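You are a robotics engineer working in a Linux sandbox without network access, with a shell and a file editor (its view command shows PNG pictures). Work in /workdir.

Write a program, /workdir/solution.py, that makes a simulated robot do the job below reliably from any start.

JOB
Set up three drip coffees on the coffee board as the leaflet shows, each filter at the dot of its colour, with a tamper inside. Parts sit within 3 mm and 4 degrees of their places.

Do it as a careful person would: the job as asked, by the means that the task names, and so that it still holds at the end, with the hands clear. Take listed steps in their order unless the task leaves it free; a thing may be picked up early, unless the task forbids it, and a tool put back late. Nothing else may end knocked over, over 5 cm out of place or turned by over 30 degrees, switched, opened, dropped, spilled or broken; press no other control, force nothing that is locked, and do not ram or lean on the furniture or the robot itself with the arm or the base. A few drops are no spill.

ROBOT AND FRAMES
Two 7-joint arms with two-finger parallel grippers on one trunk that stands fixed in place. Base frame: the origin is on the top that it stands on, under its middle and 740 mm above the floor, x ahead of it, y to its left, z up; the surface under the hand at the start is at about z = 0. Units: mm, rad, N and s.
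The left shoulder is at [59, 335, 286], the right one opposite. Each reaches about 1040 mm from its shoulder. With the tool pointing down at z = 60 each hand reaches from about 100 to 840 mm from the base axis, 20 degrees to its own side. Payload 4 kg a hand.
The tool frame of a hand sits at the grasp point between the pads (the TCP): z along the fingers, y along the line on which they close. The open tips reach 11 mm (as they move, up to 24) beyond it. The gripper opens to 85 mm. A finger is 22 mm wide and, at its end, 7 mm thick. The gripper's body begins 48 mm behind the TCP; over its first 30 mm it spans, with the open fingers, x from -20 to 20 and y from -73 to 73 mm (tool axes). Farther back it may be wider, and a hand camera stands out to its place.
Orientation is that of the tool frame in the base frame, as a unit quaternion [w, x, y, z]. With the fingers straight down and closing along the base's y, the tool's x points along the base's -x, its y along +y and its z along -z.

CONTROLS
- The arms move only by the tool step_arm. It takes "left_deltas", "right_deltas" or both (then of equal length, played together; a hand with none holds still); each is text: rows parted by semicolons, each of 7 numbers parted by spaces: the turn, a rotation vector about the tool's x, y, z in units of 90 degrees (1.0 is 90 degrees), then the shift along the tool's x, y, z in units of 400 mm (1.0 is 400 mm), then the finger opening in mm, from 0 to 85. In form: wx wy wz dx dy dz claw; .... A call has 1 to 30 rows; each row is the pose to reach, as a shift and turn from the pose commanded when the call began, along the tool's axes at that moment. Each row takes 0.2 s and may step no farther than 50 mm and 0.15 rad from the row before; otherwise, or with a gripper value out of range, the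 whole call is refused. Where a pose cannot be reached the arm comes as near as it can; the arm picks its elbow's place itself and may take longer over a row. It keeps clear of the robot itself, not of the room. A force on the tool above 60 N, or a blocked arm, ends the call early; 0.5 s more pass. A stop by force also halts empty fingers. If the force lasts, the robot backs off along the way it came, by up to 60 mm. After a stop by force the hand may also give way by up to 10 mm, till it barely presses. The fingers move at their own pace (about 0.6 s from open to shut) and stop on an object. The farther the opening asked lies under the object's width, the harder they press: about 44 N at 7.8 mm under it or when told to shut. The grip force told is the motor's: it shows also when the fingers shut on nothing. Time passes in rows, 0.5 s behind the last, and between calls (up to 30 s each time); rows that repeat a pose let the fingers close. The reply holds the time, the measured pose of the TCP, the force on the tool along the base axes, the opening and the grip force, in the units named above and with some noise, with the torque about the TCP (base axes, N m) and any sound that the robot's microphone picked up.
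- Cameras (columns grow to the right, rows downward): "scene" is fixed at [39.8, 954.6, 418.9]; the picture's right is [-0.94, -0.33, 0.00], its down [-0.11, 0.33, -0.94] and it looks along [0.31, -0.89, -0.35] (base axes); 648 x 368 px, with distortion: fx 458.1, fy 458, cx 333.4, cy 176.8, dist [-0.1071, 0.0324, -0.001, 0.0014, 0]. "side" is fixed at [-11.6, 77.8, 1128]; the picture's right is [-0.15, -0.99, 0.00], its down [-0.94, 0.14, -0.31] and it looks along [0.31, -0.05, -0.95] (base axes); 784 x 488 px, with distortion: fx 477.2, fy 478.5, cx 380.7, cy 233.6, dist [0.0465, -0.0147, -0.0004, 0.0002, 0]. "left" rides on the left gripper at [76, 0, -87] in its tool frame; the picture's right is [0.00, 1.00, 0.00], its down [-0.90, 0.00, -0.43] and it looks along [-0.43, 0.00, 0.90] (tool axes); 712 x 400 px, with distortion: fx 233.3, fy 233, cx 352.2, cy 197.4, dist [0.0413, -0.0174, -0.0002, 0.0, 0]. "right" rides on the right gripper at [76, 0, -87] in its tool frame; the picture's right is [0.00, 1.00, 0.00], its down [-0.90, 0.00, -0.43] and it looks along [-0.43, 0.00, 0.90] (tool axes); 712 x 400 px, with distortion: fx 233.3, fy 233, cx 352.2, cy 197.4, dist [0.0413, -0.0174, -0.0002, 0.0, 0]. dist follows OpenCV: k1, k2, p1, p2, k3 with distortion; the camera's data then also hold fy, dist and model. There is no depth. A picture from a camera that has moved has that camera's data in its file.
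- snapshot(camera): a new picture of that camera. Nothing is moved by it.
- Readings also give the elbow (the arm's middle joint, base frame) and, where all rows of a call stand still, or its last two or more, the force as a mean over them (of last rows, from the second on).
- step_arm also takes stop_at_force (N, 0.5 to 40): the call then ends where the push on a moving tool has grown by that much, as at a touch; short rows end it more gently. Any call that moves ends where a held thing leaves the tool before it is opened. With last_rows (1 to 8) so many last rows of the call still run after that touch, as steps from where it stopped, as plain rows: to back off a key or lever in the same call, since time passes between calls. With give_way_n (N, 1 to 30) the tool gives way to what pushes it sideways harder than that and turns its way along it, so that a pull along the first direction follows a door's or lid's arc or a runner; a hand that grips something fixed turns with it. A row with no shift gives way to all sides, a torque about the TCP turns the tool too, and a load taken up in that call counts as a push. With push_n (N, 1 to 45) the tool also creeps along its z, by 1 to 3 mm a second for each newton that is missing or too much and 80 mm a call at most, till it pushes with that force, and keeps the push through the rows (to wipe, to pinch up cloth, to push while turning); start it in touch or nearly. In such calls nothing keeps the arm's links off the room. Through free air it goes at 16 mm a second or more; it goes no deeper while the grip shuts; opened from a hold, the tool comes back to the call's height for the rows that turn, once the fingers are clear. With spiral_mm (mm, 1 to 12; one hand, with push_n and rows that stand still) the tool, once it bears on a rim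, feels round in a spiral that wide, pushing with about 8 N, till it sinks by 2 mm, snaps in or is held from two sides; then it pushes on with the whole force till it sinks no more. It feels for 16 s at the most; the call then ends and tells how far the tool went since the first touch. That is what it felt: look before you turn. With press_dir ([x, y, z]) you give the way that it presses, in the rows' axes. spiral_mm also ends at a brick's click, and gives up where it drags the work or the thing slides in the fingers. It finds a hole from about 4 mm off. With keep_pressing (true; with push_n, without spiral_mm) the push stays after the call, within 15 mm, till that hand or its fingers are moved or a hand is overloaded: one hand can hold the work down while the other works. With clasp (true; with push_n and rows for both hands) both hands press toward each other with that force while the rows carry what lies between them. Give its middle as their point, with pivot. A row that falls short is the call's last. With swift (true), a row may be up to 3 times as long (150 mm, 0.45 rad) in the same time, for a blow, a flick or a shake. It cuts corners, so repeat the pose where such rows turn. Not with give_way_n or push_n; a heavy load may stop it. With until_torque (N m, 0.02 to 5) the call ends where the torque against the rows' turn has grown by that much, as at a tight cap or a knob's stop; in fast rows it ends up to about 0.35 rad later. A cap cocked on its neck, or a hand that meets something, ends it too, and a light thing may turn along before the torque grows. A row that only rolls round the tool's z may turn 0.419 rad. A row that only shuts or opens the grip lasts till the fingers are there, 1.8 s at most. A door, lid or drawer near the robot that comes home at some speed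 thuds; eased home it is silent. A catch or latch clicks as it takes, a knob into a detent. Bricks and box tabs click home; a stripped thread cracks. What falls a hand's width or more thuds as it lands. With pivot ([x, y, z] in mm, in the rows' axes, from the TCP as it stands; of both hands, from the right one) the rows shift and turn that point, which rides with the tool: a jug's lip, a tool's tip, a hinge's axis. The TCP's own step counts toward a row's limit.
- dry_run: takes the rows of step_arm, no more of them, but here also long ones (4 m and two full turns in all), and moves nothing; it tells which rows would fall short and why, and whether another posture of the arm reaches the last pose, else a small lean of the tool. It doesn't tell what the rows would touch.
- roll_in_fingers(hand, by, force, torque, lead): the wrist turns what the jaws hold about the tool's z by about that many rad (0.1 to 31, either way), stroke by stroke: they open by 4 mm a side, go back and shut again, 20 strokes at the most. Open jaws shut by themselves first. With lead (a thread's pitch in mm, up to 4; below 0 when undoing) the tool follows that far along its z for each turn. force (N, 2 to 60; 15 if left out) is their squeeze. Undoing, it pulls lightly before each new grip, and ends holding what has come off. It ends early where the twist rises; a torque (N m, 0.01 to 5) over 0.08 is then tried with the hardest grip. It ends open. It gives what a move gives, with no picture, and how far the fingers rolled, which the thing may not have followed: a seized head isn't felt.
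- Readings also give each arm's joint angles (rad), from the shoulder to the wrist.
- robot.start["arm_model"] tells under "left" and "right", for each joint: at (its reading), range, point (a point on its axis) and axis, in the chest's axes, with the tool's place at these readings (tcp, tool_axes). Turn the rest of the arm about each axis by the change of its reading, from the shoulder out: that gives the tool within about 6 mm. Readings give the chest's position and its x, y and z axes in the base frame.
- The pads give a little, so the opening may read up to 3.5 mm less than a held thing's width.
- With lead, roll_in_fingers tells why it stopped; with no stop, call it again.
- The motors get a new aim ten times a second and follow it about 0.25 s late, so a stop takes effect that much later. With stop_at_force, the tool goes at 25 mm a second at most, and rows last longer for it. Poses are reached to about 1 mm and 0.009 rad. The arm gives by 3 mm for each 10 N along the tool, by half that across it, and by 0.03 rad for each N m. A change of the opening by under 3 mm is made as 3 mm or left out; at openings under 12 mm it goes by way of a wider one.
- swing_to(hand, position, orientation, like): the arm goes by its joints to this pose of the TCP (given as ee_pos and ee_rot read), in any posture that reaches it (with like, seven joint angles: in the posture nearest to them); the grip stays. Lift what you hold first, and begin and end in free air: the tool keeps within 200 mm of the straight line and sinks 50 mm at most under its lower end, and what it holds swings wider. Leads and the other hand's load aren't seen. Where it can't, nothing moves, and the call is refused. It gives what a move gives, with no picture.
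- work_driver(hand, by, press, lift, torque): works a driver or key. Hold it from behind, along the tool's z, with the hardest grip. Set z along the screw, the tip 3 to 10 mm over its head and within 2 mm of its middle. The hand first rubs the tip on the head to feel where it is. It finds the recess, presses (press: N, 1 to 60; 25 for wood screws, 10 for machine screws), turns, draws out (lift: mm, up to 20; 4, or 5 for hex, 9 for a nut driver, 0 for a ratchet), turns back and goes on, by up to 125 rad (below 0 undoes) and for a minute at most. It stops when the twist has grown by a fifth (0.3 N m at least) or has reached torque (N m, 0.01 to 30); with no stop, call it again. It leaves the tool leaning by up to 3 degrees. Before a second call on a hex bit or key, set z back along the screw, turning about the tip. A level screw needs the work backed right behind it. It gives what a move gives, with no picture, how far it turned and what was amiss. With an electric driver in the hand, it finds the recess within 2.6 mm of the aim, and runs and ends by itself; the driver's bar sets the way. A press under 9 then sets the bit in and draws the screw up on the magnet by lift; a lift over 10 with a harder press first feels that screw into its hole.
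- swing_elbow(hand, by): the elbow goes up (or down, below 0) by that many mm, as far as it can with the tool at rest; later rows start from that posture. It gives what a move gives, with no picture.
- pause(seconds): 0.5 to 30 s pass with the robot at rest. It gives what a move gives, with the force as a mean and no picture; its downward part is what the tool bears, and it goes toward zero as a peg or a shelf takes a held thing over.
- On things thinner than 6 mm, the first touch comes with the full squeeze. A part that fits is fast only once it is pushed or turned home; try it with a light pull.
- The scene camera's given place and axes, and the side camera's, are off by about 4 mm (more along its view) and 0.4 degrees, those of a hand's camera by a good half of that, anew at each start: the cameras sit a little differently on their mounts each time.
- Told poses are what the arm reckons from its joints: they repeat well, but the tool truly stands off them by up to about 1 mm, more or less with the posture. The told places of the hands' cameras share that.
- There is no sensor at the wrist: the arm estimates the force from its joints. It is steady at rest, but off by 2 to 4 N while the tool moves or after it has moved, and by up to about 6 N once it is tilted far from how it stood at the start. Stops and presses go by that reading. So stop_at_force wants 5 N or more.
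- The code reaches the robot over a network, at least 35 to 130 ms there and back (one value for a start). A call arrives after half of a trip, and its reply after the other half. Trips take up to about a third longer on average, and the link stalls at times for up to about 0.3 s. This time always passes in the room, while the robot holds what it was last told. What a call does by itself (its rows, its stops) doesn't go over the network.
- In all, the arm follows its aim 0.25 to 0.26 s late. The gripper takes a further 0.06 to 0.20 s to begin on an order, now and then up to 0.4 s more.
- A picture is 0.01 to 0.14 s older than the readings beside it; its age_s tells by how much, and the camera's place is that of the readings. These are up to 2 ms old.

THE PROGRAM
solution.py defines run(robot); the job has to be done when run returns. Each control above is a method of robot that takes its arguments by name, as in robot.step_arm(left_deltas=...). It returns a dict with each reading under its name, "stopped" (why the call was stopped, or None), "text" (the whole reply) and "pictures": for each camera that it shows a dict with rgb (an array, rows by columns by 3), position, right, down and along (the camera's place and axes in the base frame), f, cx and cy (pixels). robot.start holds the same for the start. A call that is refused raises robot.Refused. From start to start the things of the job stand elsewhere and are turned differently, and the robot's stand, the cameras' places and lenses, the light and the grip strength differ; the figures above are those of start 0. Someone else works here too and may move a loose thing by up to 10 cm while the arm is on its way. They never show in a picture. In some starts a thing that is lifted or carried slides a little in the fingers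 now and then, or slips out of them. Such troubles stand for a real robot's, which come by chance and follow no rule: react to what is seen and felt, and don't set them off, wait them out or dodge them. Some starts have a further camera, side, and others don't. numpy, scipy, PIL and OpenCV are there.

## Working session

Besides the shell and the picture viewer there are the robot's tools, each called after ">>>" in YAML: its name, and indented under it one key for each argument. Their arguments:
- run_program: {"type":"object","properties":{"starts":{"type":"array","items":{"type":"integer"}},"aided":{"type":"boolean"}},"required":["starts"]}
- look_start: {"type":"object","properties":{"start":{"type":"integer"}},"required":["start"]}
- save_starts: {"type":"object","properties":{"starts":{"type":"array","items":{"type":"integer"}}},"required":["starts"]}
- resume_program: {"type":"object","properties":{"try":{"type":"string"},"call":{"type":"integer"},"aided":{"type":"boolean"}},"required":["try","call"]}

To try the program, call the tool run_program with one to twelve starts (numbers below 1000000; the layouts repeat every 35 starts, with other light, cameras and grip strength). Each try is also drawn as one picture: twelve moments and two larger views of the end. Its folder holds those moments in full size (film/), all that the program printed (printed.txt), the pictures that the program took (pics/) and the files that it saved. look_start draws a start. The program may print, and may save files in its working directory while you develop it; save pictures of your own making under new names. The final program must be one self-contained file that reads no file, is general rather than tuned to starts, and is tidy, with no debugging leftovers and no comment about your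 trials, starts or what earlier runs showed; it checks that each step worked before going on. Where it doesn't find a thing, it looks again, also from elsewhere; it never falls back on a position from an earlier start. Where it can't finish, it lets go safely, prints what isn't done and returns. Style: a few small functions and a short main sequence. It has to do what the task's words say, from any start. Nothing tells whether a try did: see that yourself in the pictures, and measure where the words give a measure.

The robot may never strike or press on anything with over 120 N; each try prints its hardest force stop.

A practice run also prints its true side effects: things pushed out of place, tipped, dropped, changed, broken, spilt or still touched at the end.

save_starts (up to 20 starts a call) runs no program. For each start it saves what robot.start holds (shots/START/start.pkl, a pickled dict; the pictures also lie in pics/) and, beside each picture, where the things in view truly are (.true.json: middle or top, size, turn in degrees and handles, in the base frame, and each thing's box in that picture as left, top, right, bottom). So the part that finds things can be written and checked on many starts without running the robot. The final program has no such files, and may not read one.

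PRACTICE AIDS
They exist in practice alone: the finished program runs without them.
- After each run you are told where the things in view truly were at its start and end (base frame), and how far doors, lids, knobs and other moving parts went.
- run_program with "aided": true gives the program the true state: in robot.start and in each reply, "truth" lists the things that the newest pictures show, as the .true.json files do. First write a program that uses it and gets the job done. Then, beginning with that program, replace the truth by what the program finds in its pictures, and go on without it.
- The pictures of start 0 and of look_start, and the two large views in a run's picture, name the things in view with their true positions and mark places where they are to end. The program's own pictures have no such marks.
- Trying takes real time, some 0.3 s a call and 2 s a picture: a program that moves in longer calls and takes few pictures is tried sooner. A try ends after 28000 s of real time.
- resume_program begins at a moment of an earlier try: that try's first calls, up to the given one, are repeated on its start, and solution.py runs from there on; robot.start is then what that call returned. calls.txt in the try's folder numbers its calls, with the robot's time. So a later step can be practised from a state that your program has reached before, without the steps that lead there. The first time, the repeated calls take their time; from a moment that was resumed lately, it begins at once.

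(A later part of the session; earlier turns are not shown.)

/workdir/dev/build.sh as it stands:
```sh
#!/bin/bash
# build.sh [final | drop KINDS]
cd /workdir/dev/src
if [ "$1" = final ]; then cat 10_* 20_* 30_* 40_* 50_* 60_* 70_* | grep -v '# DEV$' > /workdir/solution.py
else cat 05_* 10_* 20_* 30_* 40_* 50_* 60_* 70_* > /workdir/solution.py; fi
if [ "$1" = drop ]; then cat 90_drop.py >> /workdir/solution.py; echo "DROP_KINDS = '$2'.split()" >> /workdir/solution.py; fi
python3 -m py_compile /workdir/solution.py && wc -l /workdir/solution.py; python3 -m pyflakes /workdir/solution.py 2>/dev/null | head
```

```bash
cd /workdir/dev; cat src/60_plan.py
```

```text
# ---------------------------------------------------------------- choosing grips and ways

TILTS = np.radians([0, -12, 12, -24, 24, -34, 34])
ROLLS = np.radians([0, -12, 12, -24, 24])
ANY_TILT = 1.55
TWISTS = np.radians(np.arange(15, 345, 15))


def grip_pose(part, yaw, tilt, roll):
    """The grip of a part; for one that lies, the yaw is set square to it."""
    kind = KINDS[part.kind]
    overlap = (kind.grip - kind.tips - 9 * abs(np.sin(tilt))) / np.cos(tilt)
    if part.lying:
        overlap, yaw = 13 - 16 * abs(roll), yaw + (part.heading - yaw + np.pi / 2) % np.pi - np.pi / 2
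    pose = Pose(part.grip, yaw, tilt, roll)
    return pose.moved(pose.axes[:, 2] * (overlap - tip_reach(kind.width)))


def poised(part, pose, gap):
    """The grip pose, drawn back until the finger tips are that far over the part."""
    return pose.backed(part.hull()[:, 2].max() + 24 + gap - pose.at[2])


def in_tool(part, at, axes):
    return replace(part, foot=axes.T @ (part.foot - at), axis=axes.T @ part.axis)


def setting_pose(held, place, yaw):
    """The pose that brings the held part to the place; the yaw is free only if that is upright."""
    if place.lying:
        yaw = place.heading + np.pi * (held.axis[0] > 0)
    ahead, _, up = place.axis @ turn(UP, yaw)
    pose = Pose(place.foot, yaw, np.arctan2(held.axis[0], -held.axis[2]) + np.arctan2(ahead, up))
    return pose.moved(-pose.axes @ held.foot)


def cheapest(arm, poses, gap):
    """The cost and the pose of the best of the poses: one with room round it and an easy wrist."""
    costs = [10 * np.exp(-room / 6) + 0.15 * abs(arm.polar(pose)[3] - 0.5) + 4 * abs(pose.roll)
             if (room := gap(pose)) > 2 else np.inf for pose in poses]
    return min(costs), poses[np.argmin(costs)]


class Planner:
    """Places are given as parts: the part as it is to be."""

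    def __init__(self, table, arms):
        self.table, self.arms = table, arms

    def grip_gap(self, arm, part, pose):
        """The least gap of hand and part on the way to this grip and back."""
        way = [pose.backed(rise) for rise in (0, 25, 50, 75, self.table.free_height)]
        if not arm.reaches([way[0], way[-1]]):
            return -np.inf
        obstacles = self.table.obstacles(self.arms, arm, part)
        return min(obstacles.clearance(way, hand_balls(part.opening)),
                   obstacles.clearance(way[1:], load_balls(in_tool(part, pose.at, pose.axes))) + 10)

    def grips(self, part):
        """For each arm and each way to hold the part the best grip, as (cost, arm, pose), the cheapest first."""
        grips = []
        for tilt, arm, flip in product(TILTS, self.arms, range(1 + part.lying)):
            ways = product([part.heading + np.pi * flip], ROLLS) if part.lying else product(arm.yaw_at(part.foot, TWISTS), [0])
            poses = [grip_pose(part, yaw, tilt, roll) for yaw, roll in ways]
            cost, pose = cheapest(arm, poses, partial(self.grip_gap, arm, part))
            grips.append((cost + 3 * abs(tilt) * (not part.lying) + apart(arm.shoulder, part.foot) / 500, arm, pose))
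        return sorted((grip for grip in grips if grip[0] < np.inf), key=lambda grip: grip[0])

    def viewpoint(self, held, place, pose):
        """Where the hand, on its way to this setting pose, looks at the place."""
        pose = pose.moved(UP * (self.table.free_height - place.hull()[:, 2].min()))
        return pose if held.lying else pose.watching(place.foot + UP * KINDS[held.kind].plunge)

    def best_setting(self, arm, held, place, *without):
        """The cost and the pose of the best way to set the held part down at the place."""
        def gap(pose):
            view = self.viewpoint(held, place, pose)
            way = [pose, pose.raised(view.at[2]), view]
            if not arm.reaches(way):
                return -np.inf
            return min(obstacles.clearance(way, hand), obstacles.clearance([view], load) + 5)
        obstacles = self.table.obstacles(self.arms, arm, place, *without)
        hand, load = hand_balls(min(KINDS[held.kind].width + 12, 85)), load_balls(held)
        yaws = [0] if place.lying else arm.yaw_at(place.foot, TWISTS)
        return cheapest(arm, [setting_pose(held, place, yaw) for yaw in yaws], gap)

    def transfer(self, part, place, max_tilt, grips=None):
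        """The arm and the grip that best take the part to the place; None if there is none."""
        best, least = None, np.inf
        for cost, arm, pose in self.grips(part) if grips is None else grips:
            held = in_tool(part, pose.at, pose.axes)
            tilt = setting_pose(held, place, 0).tilt
            cost += 3 * abs(tilt) * part.lying
            if cost < least and abs(tilt) <= max_tilt and tilt > -0.65:  # beyond that the camera is under the hand
                cost += self.best_setting(arm, held, place, part)[0]
                if cost < least:
                    best, least = (arm, pose), cost
        note('plan', part, best, least)  # DEV
        return best

    def free_places(self, part):
        """Places for the part on the bare table, the roomiest first; for one that lies, at last also lying ones."""
        spots = table_grid(30)
        reach = cdist(spots[:, :2], [arm.shoulder[:2] for arm in self.arms]).min(1)
        spots = spots[(reach > 290) & (reach < 560) & (spots[:, 0] > 120) & (abs(spots[:, 1]) < 520)]
        gaps = self.table.obstacles(self.arms, None).gaps(spots + UP * 10)
        order = np.argsort(abs(spots[:, 1]) / 20 - np.minimum(gaps, 90))
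        spots = spots[order][gaps[order] > 55][:80]
        yield from map(part.stood, spots)
        for twist, spot in product((0.5, 1.5, 5.3), spots) if part.lying else ():
            arm = min(self.arms, key=lambda arm: apart(arm.shoulder, spot))
            yield part.laid(spot, arm.yaw_at(spot, twist) + np.pi)

    def staging_place(self, part, seat):
        """A free place to which the part can be taken and from which it can go on; None if there is none."""
        def goes_on(place):
            if place.lying:
                return self.transfer(place, place.stood(place.middle * LEVEL), ANY_TILT)
            return self.transfer(place, seat, KINDS[part.kind].max_tilt)
        grips = self.grips(part)
        return next((place for place in self.free_places(part)
                     if self.transfer(part, place, ANY_TILT, grips) and goes_on(place)), None)

    def way(self, arm, goal):
        """Poses to the goal: up, round the shoulder and down, no higher than is needed to keep clear."""
        def merit(way):
            return min(obstacles.clearance(way[1:-1], shape), 14) - 8 * (not arm.reaches(way))
        obstacles, start = self.table.obstacles(self.arms, arm), arm.pose
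        shape, hang = hand_balls(arm.claw), 25
        if arm.held:
            shape, hang = np.vstack([hand_balls(arm.width), load_balls(arm.held)]), arm.at[2] - arm.load.foot[2]
        ways = []
        for height in np.arange(self.table.free_height + hang, 370, 25):
            a, b = start.raised(height), goal.raised(height)
            inner, outer = sorted(map(arm.polar, (a, b)), key=lambda polar: polar[0])
            corner = arm.from_polar(max(inner[0], 330), *outer[1:])
            plumb = [a, *(Pose(pose.at, pose.yaw) for pose in (a, corner, b)), b]
            for stops in ([a, b], [a, corner, b], plumb):
                middle = [pose for here, there in zip(stops, stops[1:]) for pose in arm.arc(here, there)]
                ways.append(arm.line(start, a) + middle + arm.line(b, goal))
                if merit(ways[-1]) >= 14:
                    return ways[-1]
        note('tight way', max(map(merit, ways)))  # DEV
        return max(ways, key=merit)
```

```bash
cd /workdir/dev; cat src/70_job.py src/90_drop.py
```

```text
# ---------------------------------------------------------------- the job

SURVEY = [(320, 1.3, 0.25), (480, 0.7, 0), (320, 0.35, 0.25), (480, 0.1, 0),  # radius, bearing and tilt
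          (480, -0.5, 0), (320, -0.5, 0.25), (320, -1.3, 0.25)]
ATTEMPTS = 12
TOLERANCE = 3.0


class Job:
    def __init__(self, robot):
        self.arms = [Arm(robot, 'left'), Arm(robot, 'right')]
        self.table = Table()
        self.planner = Planner(self.table, self.arms)
        self.active = self.arms[0]
        self.tries = Counter()
        self.last_seen = None  # where a part went missing
        self.in_doubt = False  # whether the stacks may have been disturbed

    def park(self, arm):
        """Takes the arm out to its own side, with the elbow up."""
        rest = arm.from_polar(350, 1.25)
        if np.linalg.norm(rest.at - arm.at) < 10:
            return
        before = arm.from_polar(370, 1.05)
        try:
            arm.follow(self.planner.way(arm, before) if self.table.leaflet else
                       arm.line(arm.pose, arm.pose.raised(HIGH)) + arm.arc(arm.pose.raised(HIGH), before))
        except Stuck:
            arm.play(arm.line(arm.pose, arm.pose.raised(HIGH)))
        arm.swing(rest)

    def engage(self, arm):
        """Clears the table for this arm."""
        for other in self.arms:
            if other is not arm or abs(arm.joints[2]) > 1.3:
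                self.park(other)
        self.active = arm

    def travel(self, arm, goal):
        try:
            arm.follow(self.planner.way(arm, goal))
        except Stuck:
            self.park(arm)
            arm.follow(self.planner.way(arm, goal))

    def overlook(self, arm, pose):
        """A picture from a pose that is high above everything."""
        self.engage(arm)
        arm.follow(self.planner.way(arm, pose) if arm.at[2] < HIGH - 5 else arm.arc(arm.pose, pose))
        return arm.look()

    def sweep(self, twist):
        """Pictures of the whole table, each with the arm that took it."""
        for arm, (radius, bearing, tilt) in product(self.arms, SURVEY):
            yield arm, self.overlook(arm, arm.from_polar(radius, bearing, HIGH, twist, tilt * np.cos(twist)))

    def survey(self):
        """Finds the board, the leaflet and the parts, and calibrates the hands' cameras."""
        for arm in self.arms:
            self.park(arm)
        pictures = []
        for twist in (0.35, 1.9):
            pictures += self.sweep(twist)
            self.table.board = find_board([shot for _, shot in pictures])
            if self.table.board:
                break
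        else:
            raise Trouble('the board was not found')
        self.locate_leaflet()
        for arm in self.arms[::-1]:
            self.calibrate(arm)
        for arm, shot in pictures:
            shot.remount(arm.mount)
        self.table.take_in([shot for _, shot in pictures])
        note('surveyed', self.table)  # DEV
        if len(self.table.loose) <= len(STEPS) * len(COLOURS):
            self.table.take_in([shot for _, shot in self.sweep(1.9)])

    def locate_leaflet(self):
        for arm, shift in product(self.arms[::-1], ([120, 0, HIGH], [40, 0, HIGH], [120, 150, HIGH], [120, -150, HIGH])):
            poses = [Pose(self.table.board.middle + shift + [0, y, 0], 0.0, -0.45) for y in (-20, 20)]
            if arm.reaches(poses) and abs(arm.polar(poses[0])[3] - np.pi) < np.pi:
                self.table.leaflet = find_leaflet(*(self.overlook(arm, pose) for pose in poses))
                if self.table.leaflet:
                    return
        raise Trouble('the leaflet was not found')

    def calibrate(self, arm):
        """Fits the camera's mount to pictures of the dots, taken while the hand turns over the board."""
        self.engage(arm)
        middle, shots = self.table.board.middle, []
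        for z, twist in ((270, 0.3), (145, 0.3), (145, 1.87), (145, 3.44), (145, 5.0), (270, 3.44)):
            pose = Pose(middle + UP * z, arm.yaw_at(middle, twist))
            self.travel(arm, pose)
            shots.append(arm.look())
        self.table.board, arm.mount, count = fit_board(self.table.board, shots, arm.mount, calibrate=True)
        if count < 8:
            raise Trouble('too few dots were seen to calibrate a camera')

    def views_of(self, point):
        """Pictures of a spot from several sides."""
        for twist in (0.35, 2.0, 4.0):
            for arm in sorted(self.arms, key=lambda arm: (bool(not arm.held), apart(arm.shoulder, point))):
                radius, bearing = arm.polar(Pose(point, 0))[:2]
                pose = arm.from_polar(np.clip(radius, 320, 560), bearing, HIGH, twist)
                if abs(bearing) < 1.7 and arm.reaches([pose]):
                    yield arm, self.overlook(arm, pose)
                    break

    def find(self, seat):
        """The nearest loose part for this seat; if none is known, the table is searched for one."""
        def known():
            return [part for part in self.table.loose if part.is_like(seat)]
        hint, self.last_seen = self.last_seen, None
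        if hint is not None or not known():
            for _, shot in chain(() if hint is None else self.views_of(hint), self.sweep(0.35), self.sweep(1.9)):
                self.table.take_in([shot], seat)
                if not self.table.lacks(seat):
                    break
        if not known():
            raise Missing(f'the {seat} was not found')
        return min(known(), key=lambda part: apart(part.foot, seat.foot))

    def approach(self, arm, part, pose):
        """Comes down over the part, looking twice; tells whether the planned grip still holds."""
        table, planned = self.table, part.top
        self.engage(arm)
        arm.claw = part.opening
        self.travel(arm, pose.backed(table.free_height + 25 - pose.at[2]))
        for near in (False, True):
            if near:
                arm.go(poised(part, pose, 12))
            note('tag', 'near' if near else 'far', part)  # DEV
            shot, part.score = arm.look(), 0
            shown = part not in table.loose or part in table.take_in([shot])
            ends = [part, replace(part, foot=part.foot + (part.top - part.foot) * LEVEL, axis=part.axis * [-1, -1, 1])]
            seen = best_of(shot, ends, 8) if part.lying else locate(shot, part, 4)
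            if not shown and certainty(shot, seen) < 0.25:
                table.loose.remove(part)
                self.last_seen = part.foot
                arm.go(pose.backed(table.free_height))
                raise Trouble(f'the {part} is not where it was')
            part.foot, part.axis = seen.foot, seen.axis
            note('vs', 'near' if near else 'far', part, arm)  # DEV
            pose = grip_pose(part, pose.yaw, pose.tilt, pose.roll)
            if apart(part.top, planned) > 8 or self.planner.grip_gap(arm, part, pose) < 0:
                return False
        return True

    def grip(self, arm, part, planned):
        """Takes the part from just above it and lifts it clear."""
        kind, pose = KINDS[part.kind], grip_pose(part, planned.yaw, planned.tilt, planned.roll)
        above = poised(part, pose, 4)
        arm.go(above)
        if arm.feel(pose):
            arm.fingers(kind.width - 10)
            note('tag', 'grip', part)  # DEV
            seen = measure(arm.look(), part, [6, 6, 0, 0, 0], pose.yaw, [1, 1, 0, 0, 0])
            note('vs', 'grip', seen, arm)  # DEV
            if -SQUASH < arm.width - kind.width < 2.5 and seen.score > 0.25:
                self.table.take_out(part)
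                arm.held = in_tool(seen, arm.at, arm.axes)
                return arm.go(pose.backed(max(self.table.free_height - part.hull()[:, 2].min(), 10)))
            arm.fingers(part.opening)
        arm.go(above, above.backed(30))
        raise Trouble(f'the {part} was not gripped')

    def fetch(self, part, place, max_tilt):
        """Picks the part up for that place; returns the arm, or None if no grip serves both places."""
        for _ in range(ATTEMPTS):
            plan = self.planner.transfer(part, place, max_tilt)
            if not plan:
                return None
            arm, pose = plan
            if self.approach(arm, part, pose):
                self.grip(arm, part, pose)
                return arm
        raise Trouble(f'the {part} does not stay put')

    def watch_load(self, arm, shot):
        """Measures anew how the held part sits, as it may have slid or turned in the fingers."""
        load = arm.load
        seen = measure(shot, load, [6, 1.5, 12, 0.6 if load.lying else 0.15, 0], arm.pose.yaw, [1.5, 1, 0.3, 40, 0])
        note('held', load, seen, arm)  # DEV
        if seen.score > 0.35:
            arm.held = in_tool(seen, arm.at, arm.axes)

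    def carry(self, arm, place):
        """Takes the held part to where the camera sees its place; returns that picture."""
        cost, pose = self.planner.best_setting(arm, arm.held, place)
        if cost == np.inf:
            raise Trouble(f'the {arm.held} cannot be brought to its place as it is held')
        self.travel(arm, self.planner.viewpoint(arm.held, place, pose))
        note('tag', 'view', arm.load)  # DEV
        shot = arm.look()
        self.watch_load(arm, shot)
        return shot

    def aim(self, arm, kind, colour):
        """Carries the held part to its stack; returns its place and how far the part below is off that."""
        table, stack, below = self.table, self.table.stacks[colour], GOES_INTO.get(kind)
        for _ in range(3):
            shot = self.carry(arm, table.board.seat(kind, colour))
            table.board, _, dots = fit_board(table.board, [shot], arm.mount)
            if below:
                host = locate(shot, table.board.seat(below, colour, stack[below]), 6)
                offset = host.foot - table.board.seat(below, colour).foot
                note('vs', 'below', host, arm, table.board.seat(kind, colour).foot)  # DEV
                note('dots seen', dots)  # DEV
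                if rings_of(shot, host).roundness(below)[0] > 0.5:
                    stack[below] = offset if dots else stack[below]
                    return table.board.seat(kind, colour, offset - stack[below]), stack[below]
            elif dots:
                return table.board.seat(kind, colour), np.zeros(3)
            shots = [shot for _, shot in self.views_of(table.board.middle)]
            table.board = find_board(shots) or table.board
        self.in_doubt = True
        raise Trouble(f'the place for the {arm.held} was not seen')

    def lower(self, arm, place, offset=0):
        """Lowers the held part gently to just over the place; returns the height at which it stopped."""
        plunge, start = KINDS[arm.held.kind].plunge, arm.pose

        def over(rise):
            return setting_pose(arm.held, place, start.yaw).moved(offset + UP * rise)
        arm.go(over(0).raised(start.at[2]), over(plunge + 14))
        note('tag', 'hover', arm.load)  # DEV
        self.watch_load(arm, arm.look())
        arm.go(over(plunge + 5))
        note('over', arm.load, place.foot + offset, arm)  # DEV
        arm.feel(over(1.5))
        return arm.load.foot[2] - place.foot[2]

    def release(self, arm, place):
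        """Eases the held part into the place, opens the fingers a little and draws the hand up."""
        arm.feel(setting_pose(arm.held, place, arm.pose.yaw).moved(-UP * 0.3))
        note('seated', arm.load, place.foot, arm)  # DEV
        arm.held = None
        arm.fingers(KINDS[place.kind].width + (7 if place.kind in KNOBBED else 12))
        arm.go(arm.pose.raised(max(place.top[2] + 50, self.table.free_height + 25)))

    def look_down(self, eye, twist):
        """A picture from this point over the board, by which the board's place is also corrected."""
        for arm in sorted(self.arms, key=lambda arm: arm is not self.active):
            yaw = arm.side * max(arm.side * arm.yaw_at(eye, twist), 0)
            pose = Pose(eye - Pose(eye, yaw).axes @ CAMERA, yaw)
            if arm.reaches([pose]):
                break
        self.engage(arm)
        self.travel(arm, pose)
        shot = arm.look()
        self.table.board = fit_board(self.table.board, [shot], arm.mount)[0]
        return shot

    def inspect(self, kind, colour):
        """Tells whether the part is in its stack, and notes how far off its place it sits."""
        table, stack = self.table, self.table.stacks[colour]
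        height = max(table.board.seat(kind, colour).top[2] + 25, table.free_height) + 112
        for x, twist in ((-8 if kind == 'tamper' else DOT_X, 0.35), (-15, 1.2)):
            note('tag', 'check', table.board.seat(kind, colour))  # DEV
            shot = self.look_down(table.board.point(colour, x, height), twist)
            seat = table.board.seat(kind, colour)
            seen = locate(shot, seat, 8)
            seen.score = rings_of(shot, seen).roundness(kind, edge=int(kind in KNOBBED))[0]
            note('vs', 'check', seen, self.active, seat.foot)  # DEV
            if seen.score > 0.6:
                stack[kind] = seen.foot - seat.foot
                if kind in KNOBBED:  # the cup may have been shifted with it
                    cup = table.board.seat('cup', colour)
                    stack['cup'] = locate(shot, cup, 8).foot - cup.foot if kind == 'tamper' else stack[kind]
                    note('cup off', stack['cup'].round(1))  # DEV
                return True
        stack.pop(kind, None)
        self.last_seen = seat.foot
        return False

    def take_stock(self):
        """Looks down each stack until a part is seen in its place, counting in one that may have fallen into it."""
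        fell = self.last_seen
        for colour, stack in self.table.stacks.items():
            landed = fell is not None and apart(fell, self.table.board.seat('glass', colour).foot) < 25
            any(self.inspect(kind, colour) for kind in STEPS[:len(stack) + landed][::-1])
        self.in_doubt = False

    def set_in(self, arm, kind, colour):
        """Enters the part below at its middle and then centres both; takes aim anew if it catches."""
        for depth in (0.6, 0.6, 1.4):
            seat, offset = self.aim(arm, kind, colour)
            height = arm.at[2]
            if self.lower(arm, seat, offset) < depth * KINDS[kind].plunge:
                return self.release(arm, seat)
            arm.go(arm.pose.raised(height))
        raise Trouble(f'the {arm.held} does not go into its place')

    def set_aside(self, arm, places):
        """Sets the held part down at the first of the places that it can be brought to."""
        for place in places:
            if self.planner.best_setting(arm, arm.held, place)[0] < np.inf:
                self.carry(arm, place)
                self.lower(arm, place)
                self.release(arm, place)
                return self.table.loose.append(place)
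        raise Trouble(f'no spot was found to set the {arm.held} down')

    def restage(self, part, colour):
        """Moves the part, or else one that hems it in, to where it is easy to take."""
        nearest = sorted((p for p in self.table.loose if p.kind in STEPS), key=lambda p: apart(p.middle, part.middle))
        for other in (p for p in nearest if apart(p.middle, part.middle) < 140):
            place = self.planner.staging_place(other, self.table.board.seat(other.kind, other.colour or colour))
            if place:
                arm = self.fetch(other, place, ANY_TILT)
                return arm and self.set_aside(arm, [place])
        raise Missing(f'the {part} is out of reach')

    def empty_hands(self):
        for arm in self.arms:
            if arm.held:
                self.set_aside(arm, self.planner.free_places(arm.held))

    def install(self, kind, colour):
        """Takes a part to its place, from the table or from where it sits askew, and checks it."""
        stack, seat = self.table.stacks[colour], self.table.board.seat(kind, colour)
        part = self.table.board.seat(kind, colour, stack[kind]) if kind in stack else self.find(seat)
        arm = self.fetch(part, seat, KINDS[kind].max_tilt)
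        if arm:
            self.set_in(arm, kind, colour)
            self.in_doubt = not self.inspect(kind, colour)
        elif kind not in stack:
            self.restage(part, colour)

    def next_step(self):
        """The first part that is not in its place and can be put there, as (kind, colour), or None."""
        for (layer, kind), colour in product(enumerate(STEPS), COLOURS):
            stack, tries = self.table.stacks[colour], self.tries[kind, colour]
            limit = np.inf if kind == 'tamper' else min(1.5 + 0.35 * tries, TOLERANCE - 0.3)  # the cup centres it
            askew = len(stack) == layer + 1 and np.linalg.norm(stack[kind]) > limit
            if tries < ATTEMPTS and (len(stack) == layer or askew):
                return kind, colour
        return None

    def attempt(self, step):
        """One try at a step; what an earlier one left amiss is seen to first."""
        self.tries[step] += 1
        try:
            self.empty_hands()
            if self.in_doubt:
                self.take_stock()
            else:
                self.install(*step)
        except Missing as trouble:
            print(trouble)
            self.tries[step] = ATTEMPTS
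        except Trouble as trouble:
            print(f'{trouble}; trying again')
            if isinstance(trouble, Dropped):
                self.last_seen, self.in_doubt = trouble.part.foot, True

    def finish(self):
        """Sets down what is still held, clears the hands away and tells what is not done."""
        for step in (self.empty_hands, *(partial(self.park, arm) for arm in self.arms)):
            try:
                step()
            except Trouble as trouble:
                print(trouble)
        left = [f'{kind} at the {colour} dot' for kind, colour in product(STEPS, COLOURS)
                if np.linalg.norm(self.table.stacks[colour].get(kind, np.inf)) > TOLERANCE]
        print('Not done: ' + ', '.join(left) if left else 'All three coffees are set up.')


def run(robot):
    job = Job(robot)
    try:
        job.survey()
        while step := job.next_step():
            job.attempt(step)
    except Trouble as trouble:
        print(trouble)
    job.finish()
    note('end')  # DEV


def _drop(job, arm, rng):
    """Lets the held part go while the hand moves sideways."""
    part, arm.held = arm.load, None
    side = rng.choice([-1, 1]); v = rng.uniform(35, 75); p = arm.pose; y = p.axes[:, 1] * side
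    spin = turn(p.axes[:, 0], 0)
    arm.follow(arm.line(p, p.moved(-y * v)))
    p = arm.pose; arm.claw = 85
    arm.play([p.moved(y * v), p.moved(y * 2 * v), p.moved(y * 2.6 * v), p.moved(y * 2.6 * v)], swift=True)
    arm.call('pause', seconds=2)
    return part


def run(robot):
    job = Job(robot); rng = np.random.default_rng(int(robot.start['left_ee_pos'][0] * 10))
    job.survey()
    for kind in DROP_KINDS:
        for colour in COLOURS:
            seat = job.table.board.seat(kind, colour)
            try:
                job.empty_hands()
                known = [p for p in job.table.loose if p.is_like(seat) and not p.lying]
                part = known[COLOURS.index(colour) % len(known)]
                arm = job.fetch(part, seat, 0.65)
                if not arm:
                    continue
                if rng.random() < 0.4:
                    way = job.planner.way(arm, job.planner.viewpoint(arm.held, seat, job.planner.best_setting(arm, arm.held, seat)[1]))
                    arm.follow(way[:max(1, int(len(way) * rng.uniform(0.1, 0.7)))])
                part = _drop(job, arm, rng); job.last_seen = part.foot
                print('DROPPED', part, _f(part.foot, 0))
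            except Trouble as trouble:
                print('before drop:', trouble); continue
            for attempt in range(5):
                try:
                    job.empty_hands()
                    job.find(seat)
                    if attempt == 0:
                        print('TRUTH', [(t['name'], t['centre'], t['tilt']) for t in _S['truth'] if t['tilt'] > 10 and any(k in t['name'] for k in STEPS)])
                    lying = [p for p in job.table.loose if p.is_like(seat) and p.lying]
                    if not lying:
                        print('UPRIGHT' if not job.table.lacks(seat) else 'LOST', seat, 'after', attempt); break
                    job.restage(lying[0], colour)
                except Missing as trouble:
                    print('MISSING', trouble, [(t['name'], t['centre'], t['tilt']) for l in _LOG[-30:] for t in l['truth'] if kind in t['name'] and (seat.colour or '') in t['name']][-1:]); break
                except Trouble as trouble:
                    print(trouble, '; again')
                    if isinstance(trouble, Dropped):
                        job.last_seen = trouble.part.foot
    job.finish()
    note('end')
```

```bash
cd /workdir/dev; ./build.sh drop "glass cup"; cat odd.sh; ls /workdir /workdir/* | head -80
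```

```text
1558 /workdir/solution.py
#!/bin/bash
for d in "$@"; do echo "=== $d"; grep -v -E '^  (far|near|grip|held  |below|over|seated|check|dots [0-9]|NO DOTS)|^t[0-9.]+ plan .*\(|^board|^  [a-z ]+\[.*;|^ *\.$|DRIFT' /workdir/runs/$d/printed.txt | cut -c1-${W:-230} | uniq | head -${N:-22}; done
/workdir/solution.py

/workdir:
__pycache__
dev
pics
runs
shots
solution.py
start0
view

/workdir/__pycache__:
solution.cpython-313.pyc

/workdir/dev:
build.sh
common.py
crops.py
det.pkl
ev.py
lib.py
meas.pkl
motion0.py
mounts.pkl
odd.sh
old
refit.py
src
sub.py
t_b.py
t_base.py
t_below.py
t_c.py
t_cal.py
t_chk.py
t_cover.py
t_creep.py
t_crop.py
t_det.py
t_det_rep.py
t_diff.py
t_dots.py
t_err.py
t_ev.py
t_hold.py
t_leaf.py
t_lid.py
t_low.py
t_ly2.py
t_ly3.py
t_ly4.py
t_lying.py
t_m.py
t_marks.py
t_meas.py
t_miss.py
t_move.py
t_nom.py
t_prof.py
t_prof2.py
t_rim.py
t_rim2.py
t_rim3.py
t_roll.py
t_slide.py
t_trace.py

/workdir/pics:

/workdir/runs:
002_start1
004_start0
005_start0
006_start1
007_start1
008_start13
008_start14
008_start2
008_start4
```

>>> run_program:
  starts: [7,21]
  aided: true

```text
start 7: the program ran to its end; ended at 327 s after 180 calls; force stops 0; side effects: none; picture: runs/023_start7/film.png
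truly, at the start (base frame, mm): small coffee glass middle [198.0, 83.0, 41.0], turned 102.0 degrees; red drip plate middle [497.0, 235.0, 8.0], turned 176.0 degrees; red filter cup middle [462.0, -204.0, 30.0], turned -122.0 degrees; coffee tamper middle [252.0, -520.0, 18.0], turned 68.0 degrees; red filter lid middle [284.0, -334.0, 14.0], turned -11.0 degrees; small coffee glass middle [272.0, 269.0, 41.0], turned 166.0 degrees; blue drip plate middle [428.0, 422.0, 8.0], turned 159.0 degrees; blue filter cup middle [111.0, -113.0, 30.0], turned 46.0 degrees; coffee tamper middle [344.0, -532.0, 18.0], turned 141.0 degrees; blue filter lid middle [500.0, -537.0, 14.0], turned -130.0 degrees; small coffee glass middle [458.0, 120.0, 41.0], turned -17.0 degrees; gold drip plate middle [289.0, 416.0, 8.0], turned 43.0 degrees; gold filter cup middle [333.0, -234.0, 30.0], turned -109.0 degrees; coffee tamper middle [628.0, -334.0, 18.0], turned -155.0 degrees; gold filter lid middle [407.0, -334.0, 14.0], turned 133.0 degrees; leaflet middle [632.0, -50.0, 133.0], turned -89.0 degrees
truly, at the end (base frame, mm): small coffee glass middle [219.0, 127.0, 26.0], turned 143.0 degrees; red drip plate middle [151.0, -11.0, 8.0], turned 71.0 degrees; red filter cup middle [475.0, -77.0, 30.0], turned -112.0 degrees; coffee tamper middle [252.0, -520.0, 18.0], turned 68.0 degrees; red filter lid middle [284.0, -334.0, 14.0], turned -11.0 degrees; small coffee glass middle [286.0, 352.0, 26.0], turned -178.0 degrees; blue drip plate middle [428.0, 422.0, 8.0], turned 159.0 degrees; blue filter cup middle [190.0, -117.0, 30.0], turned 44.0 degrees; coffee tamper middle [344.0, -532.0, 18.0], turned 141.0 degrees; blue filter lid middle [500.0, -537.0, 14.0], turned -130.0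 degrees; small coffee glass middle [515.0, 177.0, 26.0], turned -61.0 degrees; gold drip plate middle [279.0, 467.0, 8.0], turned 61.0 degrees; gold filter cup middle [318.0, -245.0, 30.0], turned -140.0 degrees; coffee tamper middle [628.0, -334.0, 18.0], turned -155.0 degrees; gold filter lid middle [407.0, -334.0, 14.0], turned 133.0 degrees
('small coffee glass', [286.0, 352.0, 26.0], 86), ('small coffee glass', [515.0, 177.0, 26.0], 86)]
UPRIGHT gold cup after 0
Not done: glass at the red dot, glass at the blue dot, glass at the gold dot, plate at the red dot, plate at the blue dot, plate at the gold dot, cup at the red dot, cup at the blue dot, cup at the gold dot, tamper at the red dot, tamper at the blue dot, tamper at the gold dot, lid at the red dot, lid at the blue dot, lid at the gold dot
robot time 326.9 wall 488 cpu 45
                                                                                                                                                                                                                                                                                                                                                                                                                                                                                                                                                                                                                                                                                                                                                                                                                                                                                                                                                                                                                                                                                                                                                                                                                                                                                                                                                                                                                                                                                                                                                                                                                  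                                                                                                                                                                                                                                                                                                                                                                                                                                                              .

start 21: the program ran to its end; ended at 398 s after 213 calls; force stops 0; side effects: ph glass was dropped, not set down; ph glass was dropped, not set down; ph glass was dropped, not set down; ph cup gold was dropped, not set down; ph cup red was dropped, not set down; picture: runs/023_start21/film.png
truly, at the start (base frame, mm): small coffee glass middle [191.0, 150.0, 41.0], turned -175.0 degrees; red drip plate middle [378.0, 366.0, 8.0], turned -31.0 degrees; red filter cup middle [452.0, 125.0, 30.0], turned 71.0 degrees; coffee tamper middle [322.0, -257.0, 18.0], turned 29.0 degrees; red filter lid middle [208.0, -35.0, 14.0], turned 142.0 degrees; small coffee glass middle [505.0, 474.0, 41.0], turned 179.0 degrees; blue drip plate middle [88.0, 210.0, 8.0], turned 18.0 degrees; blue filter cup middle [435.0, -235.0, 30.0], turned -159.0 degrees; coffee tamper middle [527.0, -298.0, 18.0], turned 2.0 degrees; blue filter lid middle [468.0, 18.0, 14.0], turned -143.0 degrees; small coffee glass middle [542.0, 379.0, 41.0], turned 46.0 degrees; gold drip plate middle [326.0, 535.0, 8.0], turned -32.0 degrees; gold filter cup middle [461.0, -140.0, 30.0], turned 38.0 degrees; coffee tamper middle [641.0, -344.0, 18.0], turned -143.0 degrees; gold filter lid middle [268.0, -383.0, 14.0], turned 64.0 degrees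; leaflet middle [640.0, 74.0, 133.0], turned -89.0 degrees
truly, at the end (base frame, mm): small coffee glass middle [238.0, 104.0, 41.0], turned -172.0 degrees; red drip plate middle [378.0, 366.0, 8.0], turned -31.0 degrees; red filter cup middle [513.0, 92.0, 30.0], turned 64.0 degrees; coffee tamper middle [322.0, -257.0, 18.0], turned 29.0 degrees; red filter lid middle [208.0, -35.0, 14.0], turned 142.0 degrees; small coffee glass middle [420.0, -368.0, 41.0], turned -72.0 degrees; blue drip plate middle [88.0, 210.0, 8.0], turned 18.0 degrees; blue filter cup middle [389.0, -320.0, 29.0], turned 121.0 degrees; coffee tamper middle [527.0, -298.0, 18.0], turned 2.0 degrees; blue filter lid middle [468.0, 18.0, 14.0], turned -143.0 degrees; small coffee glass middle [601.0, 311.0, 28.0], turned 42.0 degrees; gold drip plate middle [326.0, 535.0, 8.0], turned -32.0 degrees; gold filter cup middle [451.0, -276.0, 28.0], turned 10.0 degrees; coffee tamper middle [641.0, -344.0, 18.0], turned -143.0 degrees; gold filter lid middle [268.0, -383.0, 14.0], turned 64.0 degrees
e 0.00 err [-1.4 1.4 1.0] tilt 88
  near gold cup score 0.00 err [-1.3 1.1 1.0] tilt 88
the gold cup was not gripped ; again
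Not done: glass at the red dot, glass at the blue dot, glass at the gold dot, plate at the red dot, plate at the blue dot, plate at the gold dot, cup at the red dot, cup at the blue dot, cup at the gold dot, tamper at the red dot, tamper at the blue dot, tamper at the gold dot, lid at the red dot, lid at the blue dot, lid at the gold dot
robot time 398.1 wall 584 cpu 59
                                                                                                                                                                                                                                                                                                                                                                                                                                                                                                                                                                                                                                                                                                                                                                                                                                                                                                                                                                                                                                                                                                                                                                                                                                                                                                                                                                                                                                                                                                                                                                                                                                                                                                                                                                                                                                                                                                                                                                                                                                                                                .
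```

```bash
cd /workdir/runs; cut -c1-250 023_start7/printed.txt | grep -v '^ *\.$' | head -120
```

```text
  dots 16 rms 0.1 [-2.6 0.4] [-0.12] ('[0.9 0.1 0.5]', '[-0.14 0.13 0.03]')
  dots 17 rms 0.12 [1.0 -0.8] [-0.14] ('[-0.8 -1.4 -0.2]', '[0.05 0.05 0.03]')
board [338.4 -0.7 0.0] -0.1 ('red', 'blue', 'gold') leaflet [531 -54 0] 1.1 parts 16 t 114.1
  tamper [343 -532] 0.79 e1; gold lid [407 -334] 0.79 e0; blue plate [430 422] 0.79 e2; red plate [498 235] 0.79 e1; blue lid [499 -536] 0.79 e2; glass [459 119] 0.79 e1; red lid [283 -334] 0.78 e1; gold plate [289 415] 0.78 e1; tamper [251 -520] 0.7
t114.1 plan glass [459 119 0] ('left', '[451.13 -0.49 75.71 0.52 0.00 0.00]') 0.92
  far glass score 0.63 err [0.3 -0.8 0.0] tilt 0
  near glass score 0.67 err [0.2 -0.7 0.0] tilt 0
  grip glass score 1.00 err [0.2 -1.0 0.0] tilt 0 w 57.3 in tool [0.2 -0.9 75.7]
  t144.7 ODD move left [462.3 25.8 194.0] yaw 0.04 tilt 0.00 err [0.3 -0.7 -0.5] w 85.0 F [0.7, -0.1, 0.2] q [0.44 0.59 -0.34 1.46 0.21 1.13 2.29] None ['heard: thud']
DROPPED glass [459 119 118]
  lying? glass [516 179 26] head 23 round 0.92 cert 0.84 err [1.0 1.8 0.4] tilt 86
  t149.2 MOVED red plate [498 235 0] -> [484 267 0] score 0.78 err [1.6 -1.2 0.0]
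  t149.2 NEW glass [478 163 24] 0.92 err [1.0 1.8 0.4]
TRUTH [('small coffee glass', [515.0, 177.0, 26.0], 86)]
t149.2 plan glass [478 163 24] None inf
t149.2 plan red plate [484 267 0] ('left', '[427.96 -0.15 18.47 1.83 0.21 0.00]') 2.17
t149.2 plan red plate [150 -10 0] ('left', '[352.93 -1.31 18.47 0.26 0.21 0.00]') 1.93
t149.2 plan red plate [484 267 0] ('left', '[427.96 -0.15 18.47 1.83 0.21 0.00]') 2.17
  far red plate score 0.88 err [-1.5 -1.0 0.0] tilt 0
  near red plate score 0.92 err [-1.8 -1.1 0.0] tilt 0
  grip red plate score 1.00 err [-1.7 -0.4 0.0] tilt 0 w 76.4 in tool [-2.5 -0.6 18.4]
  held SLID [1.0 0.4 1.2] lean 0.1 score 1.00 err [-0.4 -0.6 0.6] tilt 0 tool tilt 0.21
  held  [-0.0 0.4 -0.3] lean -0.2 score 1.00 err [-0.4 -0.2 1.0] tilt 0 tool tilt 0.21
  over red plate [-0.1 0.3 10.3]
  seated red plate [0.5 -0.3 0.9]
t178.8 plan glass [478 163 24] None inf
MISSING the glass is out of reach [('small coffee glass', [515.0, 177.0, 26.0], 86)]
t178.8 plan glass [198 83 0] ('left', '[282.81 -1.06 75.71 0.52 0.00 0.00]') 0.58
  far glass score 0.65 err [0.1 -0.3 0.0] tilt 0
  near glass score 0.83 err [0.0 -0.3 0.0] tilt 0
  grip glass score 1.00 err [0.2 -0.1 0.0] tilt 0 w 57.3 in tool [-0.1 -0.2 75.6]
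  t192.4 ODD move left [244.4 161.1 193.5] yaw -0.54 tilt -0.00 err [-0.3 0.3 0.4] w 85.0 F [2.7, -2.3, -1.6] q [0.18 0.04 -0.57 2.24 0.03 0.87 2.91] None ['heard: thud']
DROPPED glass [198 83 118]
  lying? glass [486 164 26] head -152 round 0.92 cert 0.82 err [-29.4 -12.7 0.4] tilt 86
  t197.1 NEW glass [522 183 24] 0.92 err [-29.4 -12.7 0.4]
TRUTH [('small coffee glass', [219.0, 127.0, 26.0], 86), ('small coffee glass', [515.0, 177.0, 26.0], 86)]
t197.1 plan glass [478 163 24] None inf
t197.1 plan glass [522 183 24] None inf
MISSING the glass is out of reach [('small coffee glass', [515.0, 177.0, 26.0], 86)]
t197.1 plan glass [273 268 0] ('left', '[222.08 -0.28 77.15 0.52 0.21 0.00]') 1.08
  far glass score 0.87 err [0.3 -1.1 0.0] tilt 0
  near glass score 0.87 err [0.4 -1.0 0.0] tilt 0
  grip glass score 1.00 err [-0.2 -0.3 0.0] tilt 0 w 57.3 in tool [-15.4 -0.4 75.9]
  t213.2 ODD move left [312.3 213.0 195.1] yaw 0.24 tilt 0.21 err [-0.6 -0.6 -0.3] w 85.0 F [0.2, -0.5, -1.0] q [-0.00 0.24 -0.37 2.04 -0.04 1.06 2.55] None ['heard: thud']
DROPPED glass [296 274 117]
  lying? glass [515 177 26] head 20 round 0.82 cert 0.68 err [-0.2 0.3 0.4] tilt 86
  t217.7 MOVED gold plate [290 415 0] -> [280 466 0] score 0.74 err [1.4 -0.5 0.0]
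  lying? glass [219 128 26] head 57 round 0.92 cert 0.83 err [-0.2 0.7 0.4] tilt 86
  t223.4 NEW glass [197 93 24] 0.92 err [-0.2 0.7 0.4]
TRUTH [('small coffee glass', [219.0, 127.0, 26.0], 86), ('small coffee glass', [286.0, 352.0, 26.0], 86), ('small coffee glass', [515.0, 177.0, 26.0], 86)]
t223.4 plan glass [478 163 24] None inf
t223.4 plan glass [522 183 24] None inf
MISSING the glass is out of reach [('small coffee glass', [515.0, 177.0, 26.0], 86)]
t223.4 plan red cup [461 -203 0] ('right', '[420.32 -0.31 55.93 0.52 0.00 0.00]') 1.02
  far red cup score 0.80 err [-0.9 0.4 0.0] tilt 0
  near red cup score 0.80 err [-0.8 0.4 0.0] tilt 0
  grip red cup score 1.00 err [-0.7 -0.3 0.0] tilt 0 w 56.6 in tool [0.1 -0.2 55.9]
  t249.1 ODD move right [469.2 -203.5 173.9] yaw -0.01 tilt -0.00 err [-0.0 0.1 0.4] w 85.0 F [0.7, 0.5, 1.6] q [-0.13 0.51 -0.62 1.76 0.35 0.98 2.50] None ['heard: thud']
DROPPED red cup [470 -108 118]
  t253.8 NEW red cup [474 -77 0] 0.77 err [-0.9 -0.2 0.0]
TRUTH [('small coffee glass', [219.0, 127.0, 26.0], 86), ('small coffee glass', [286.0, 352.0, 26.0], 86), ('small coffee glass', [515.0, 177.0, 26.0], 86)]
UPRIGHT red cup after 0
t253.8 plan blue cup [111 -113 0] ('left', '[446.29 -1.46 55.93 0.79 0.00 0.00]') 1.16
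  far blue cup score 0.78 err [0.4 -0.4 0.0] tilt 0
  near blue cup score 0.79 err [0.5 -0.3 0.0] tilt 0
  grip blue cup score 1.00 err [0.6 -0.2 0.0] tilt 0 w 56.2 in tool [-0.1 0.1 56.1]
  t280.6 ODD move left [51.5 -188.8 174.0] yaw -0.68 tilt -0.00 err [-0.3 -0.4 -0.1] w 85.0 F [0.9, -1.9, -1.2] q [1.17 0.74 -0.76 1.43 0.53 1.19 1.82] None ['heard: thud']
DROPPED blue cup [111 -114 118]
  t298.3 NEW blue cup [190 -117 0] 0.67 err [-0.1 -0.1 0.0]
TRUTH [('small coffee glass', [219.0, 127.0, 26.0], 86), ('small coffee glass', [286.0, 352.0, 26.0], 86), ('small coffee glass', [515.0, 177.0, 26.0], 86)]
UPRIGHT blue cup after 0
t298.3 plan gold cup [332 -234 0] ('right', '[288.36 -0.34 55.93 1.05 0.00 0.00]') 0.72
  far gold cup score 0.78 err [-0.2 -0.3 0.0] tilt 0
  near gold cup score 0.80 err [0.2 -0.1 0.0] tilt 0
  grip gold cup score 1.00 err [-0.5 -0.3 0.0] tilt 0 w 56.6 in tool [0.2 -0.1 55.6]
  t315.7 ODD move right [278.6 -298.0 174.1] yaw -0.71 tilt -0.00 err [-0.2 -0.7 0.0] w 85.0 F [0.7, 0.6, 1.7] q [-0.44 0.01 -0.57 2.35 0.01 0.78 2.29] None ['heard: thud']
DROPPED gold cup [333 -234 119]
  t320.6 NEW gold cup [317 -245 0] 0.80 err [-0.6 0.1 0.0]
TRUTH [('small coffee glass', [219.0, 127.0, 26.0], 86), ('small coffee glass', [286.0, 352.0, 26.0], 86), ('small coffee glass', [515.0, 177.0, 26.0], 86)]
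UPRIGHT gold cup after 0
Not done: glass at the red dot, glass at the blue dot, glass at the gold dot, plate at the red dot, plate at the blue dot, plate at the gold dot, cup at the red dot, cup at the blue dot, cup at the gold dot, tamper at the red dot, tamper at the blue 
robot time 326.9 wall 488 cpu 45
                                                                                                                                                                                                                                                          
```

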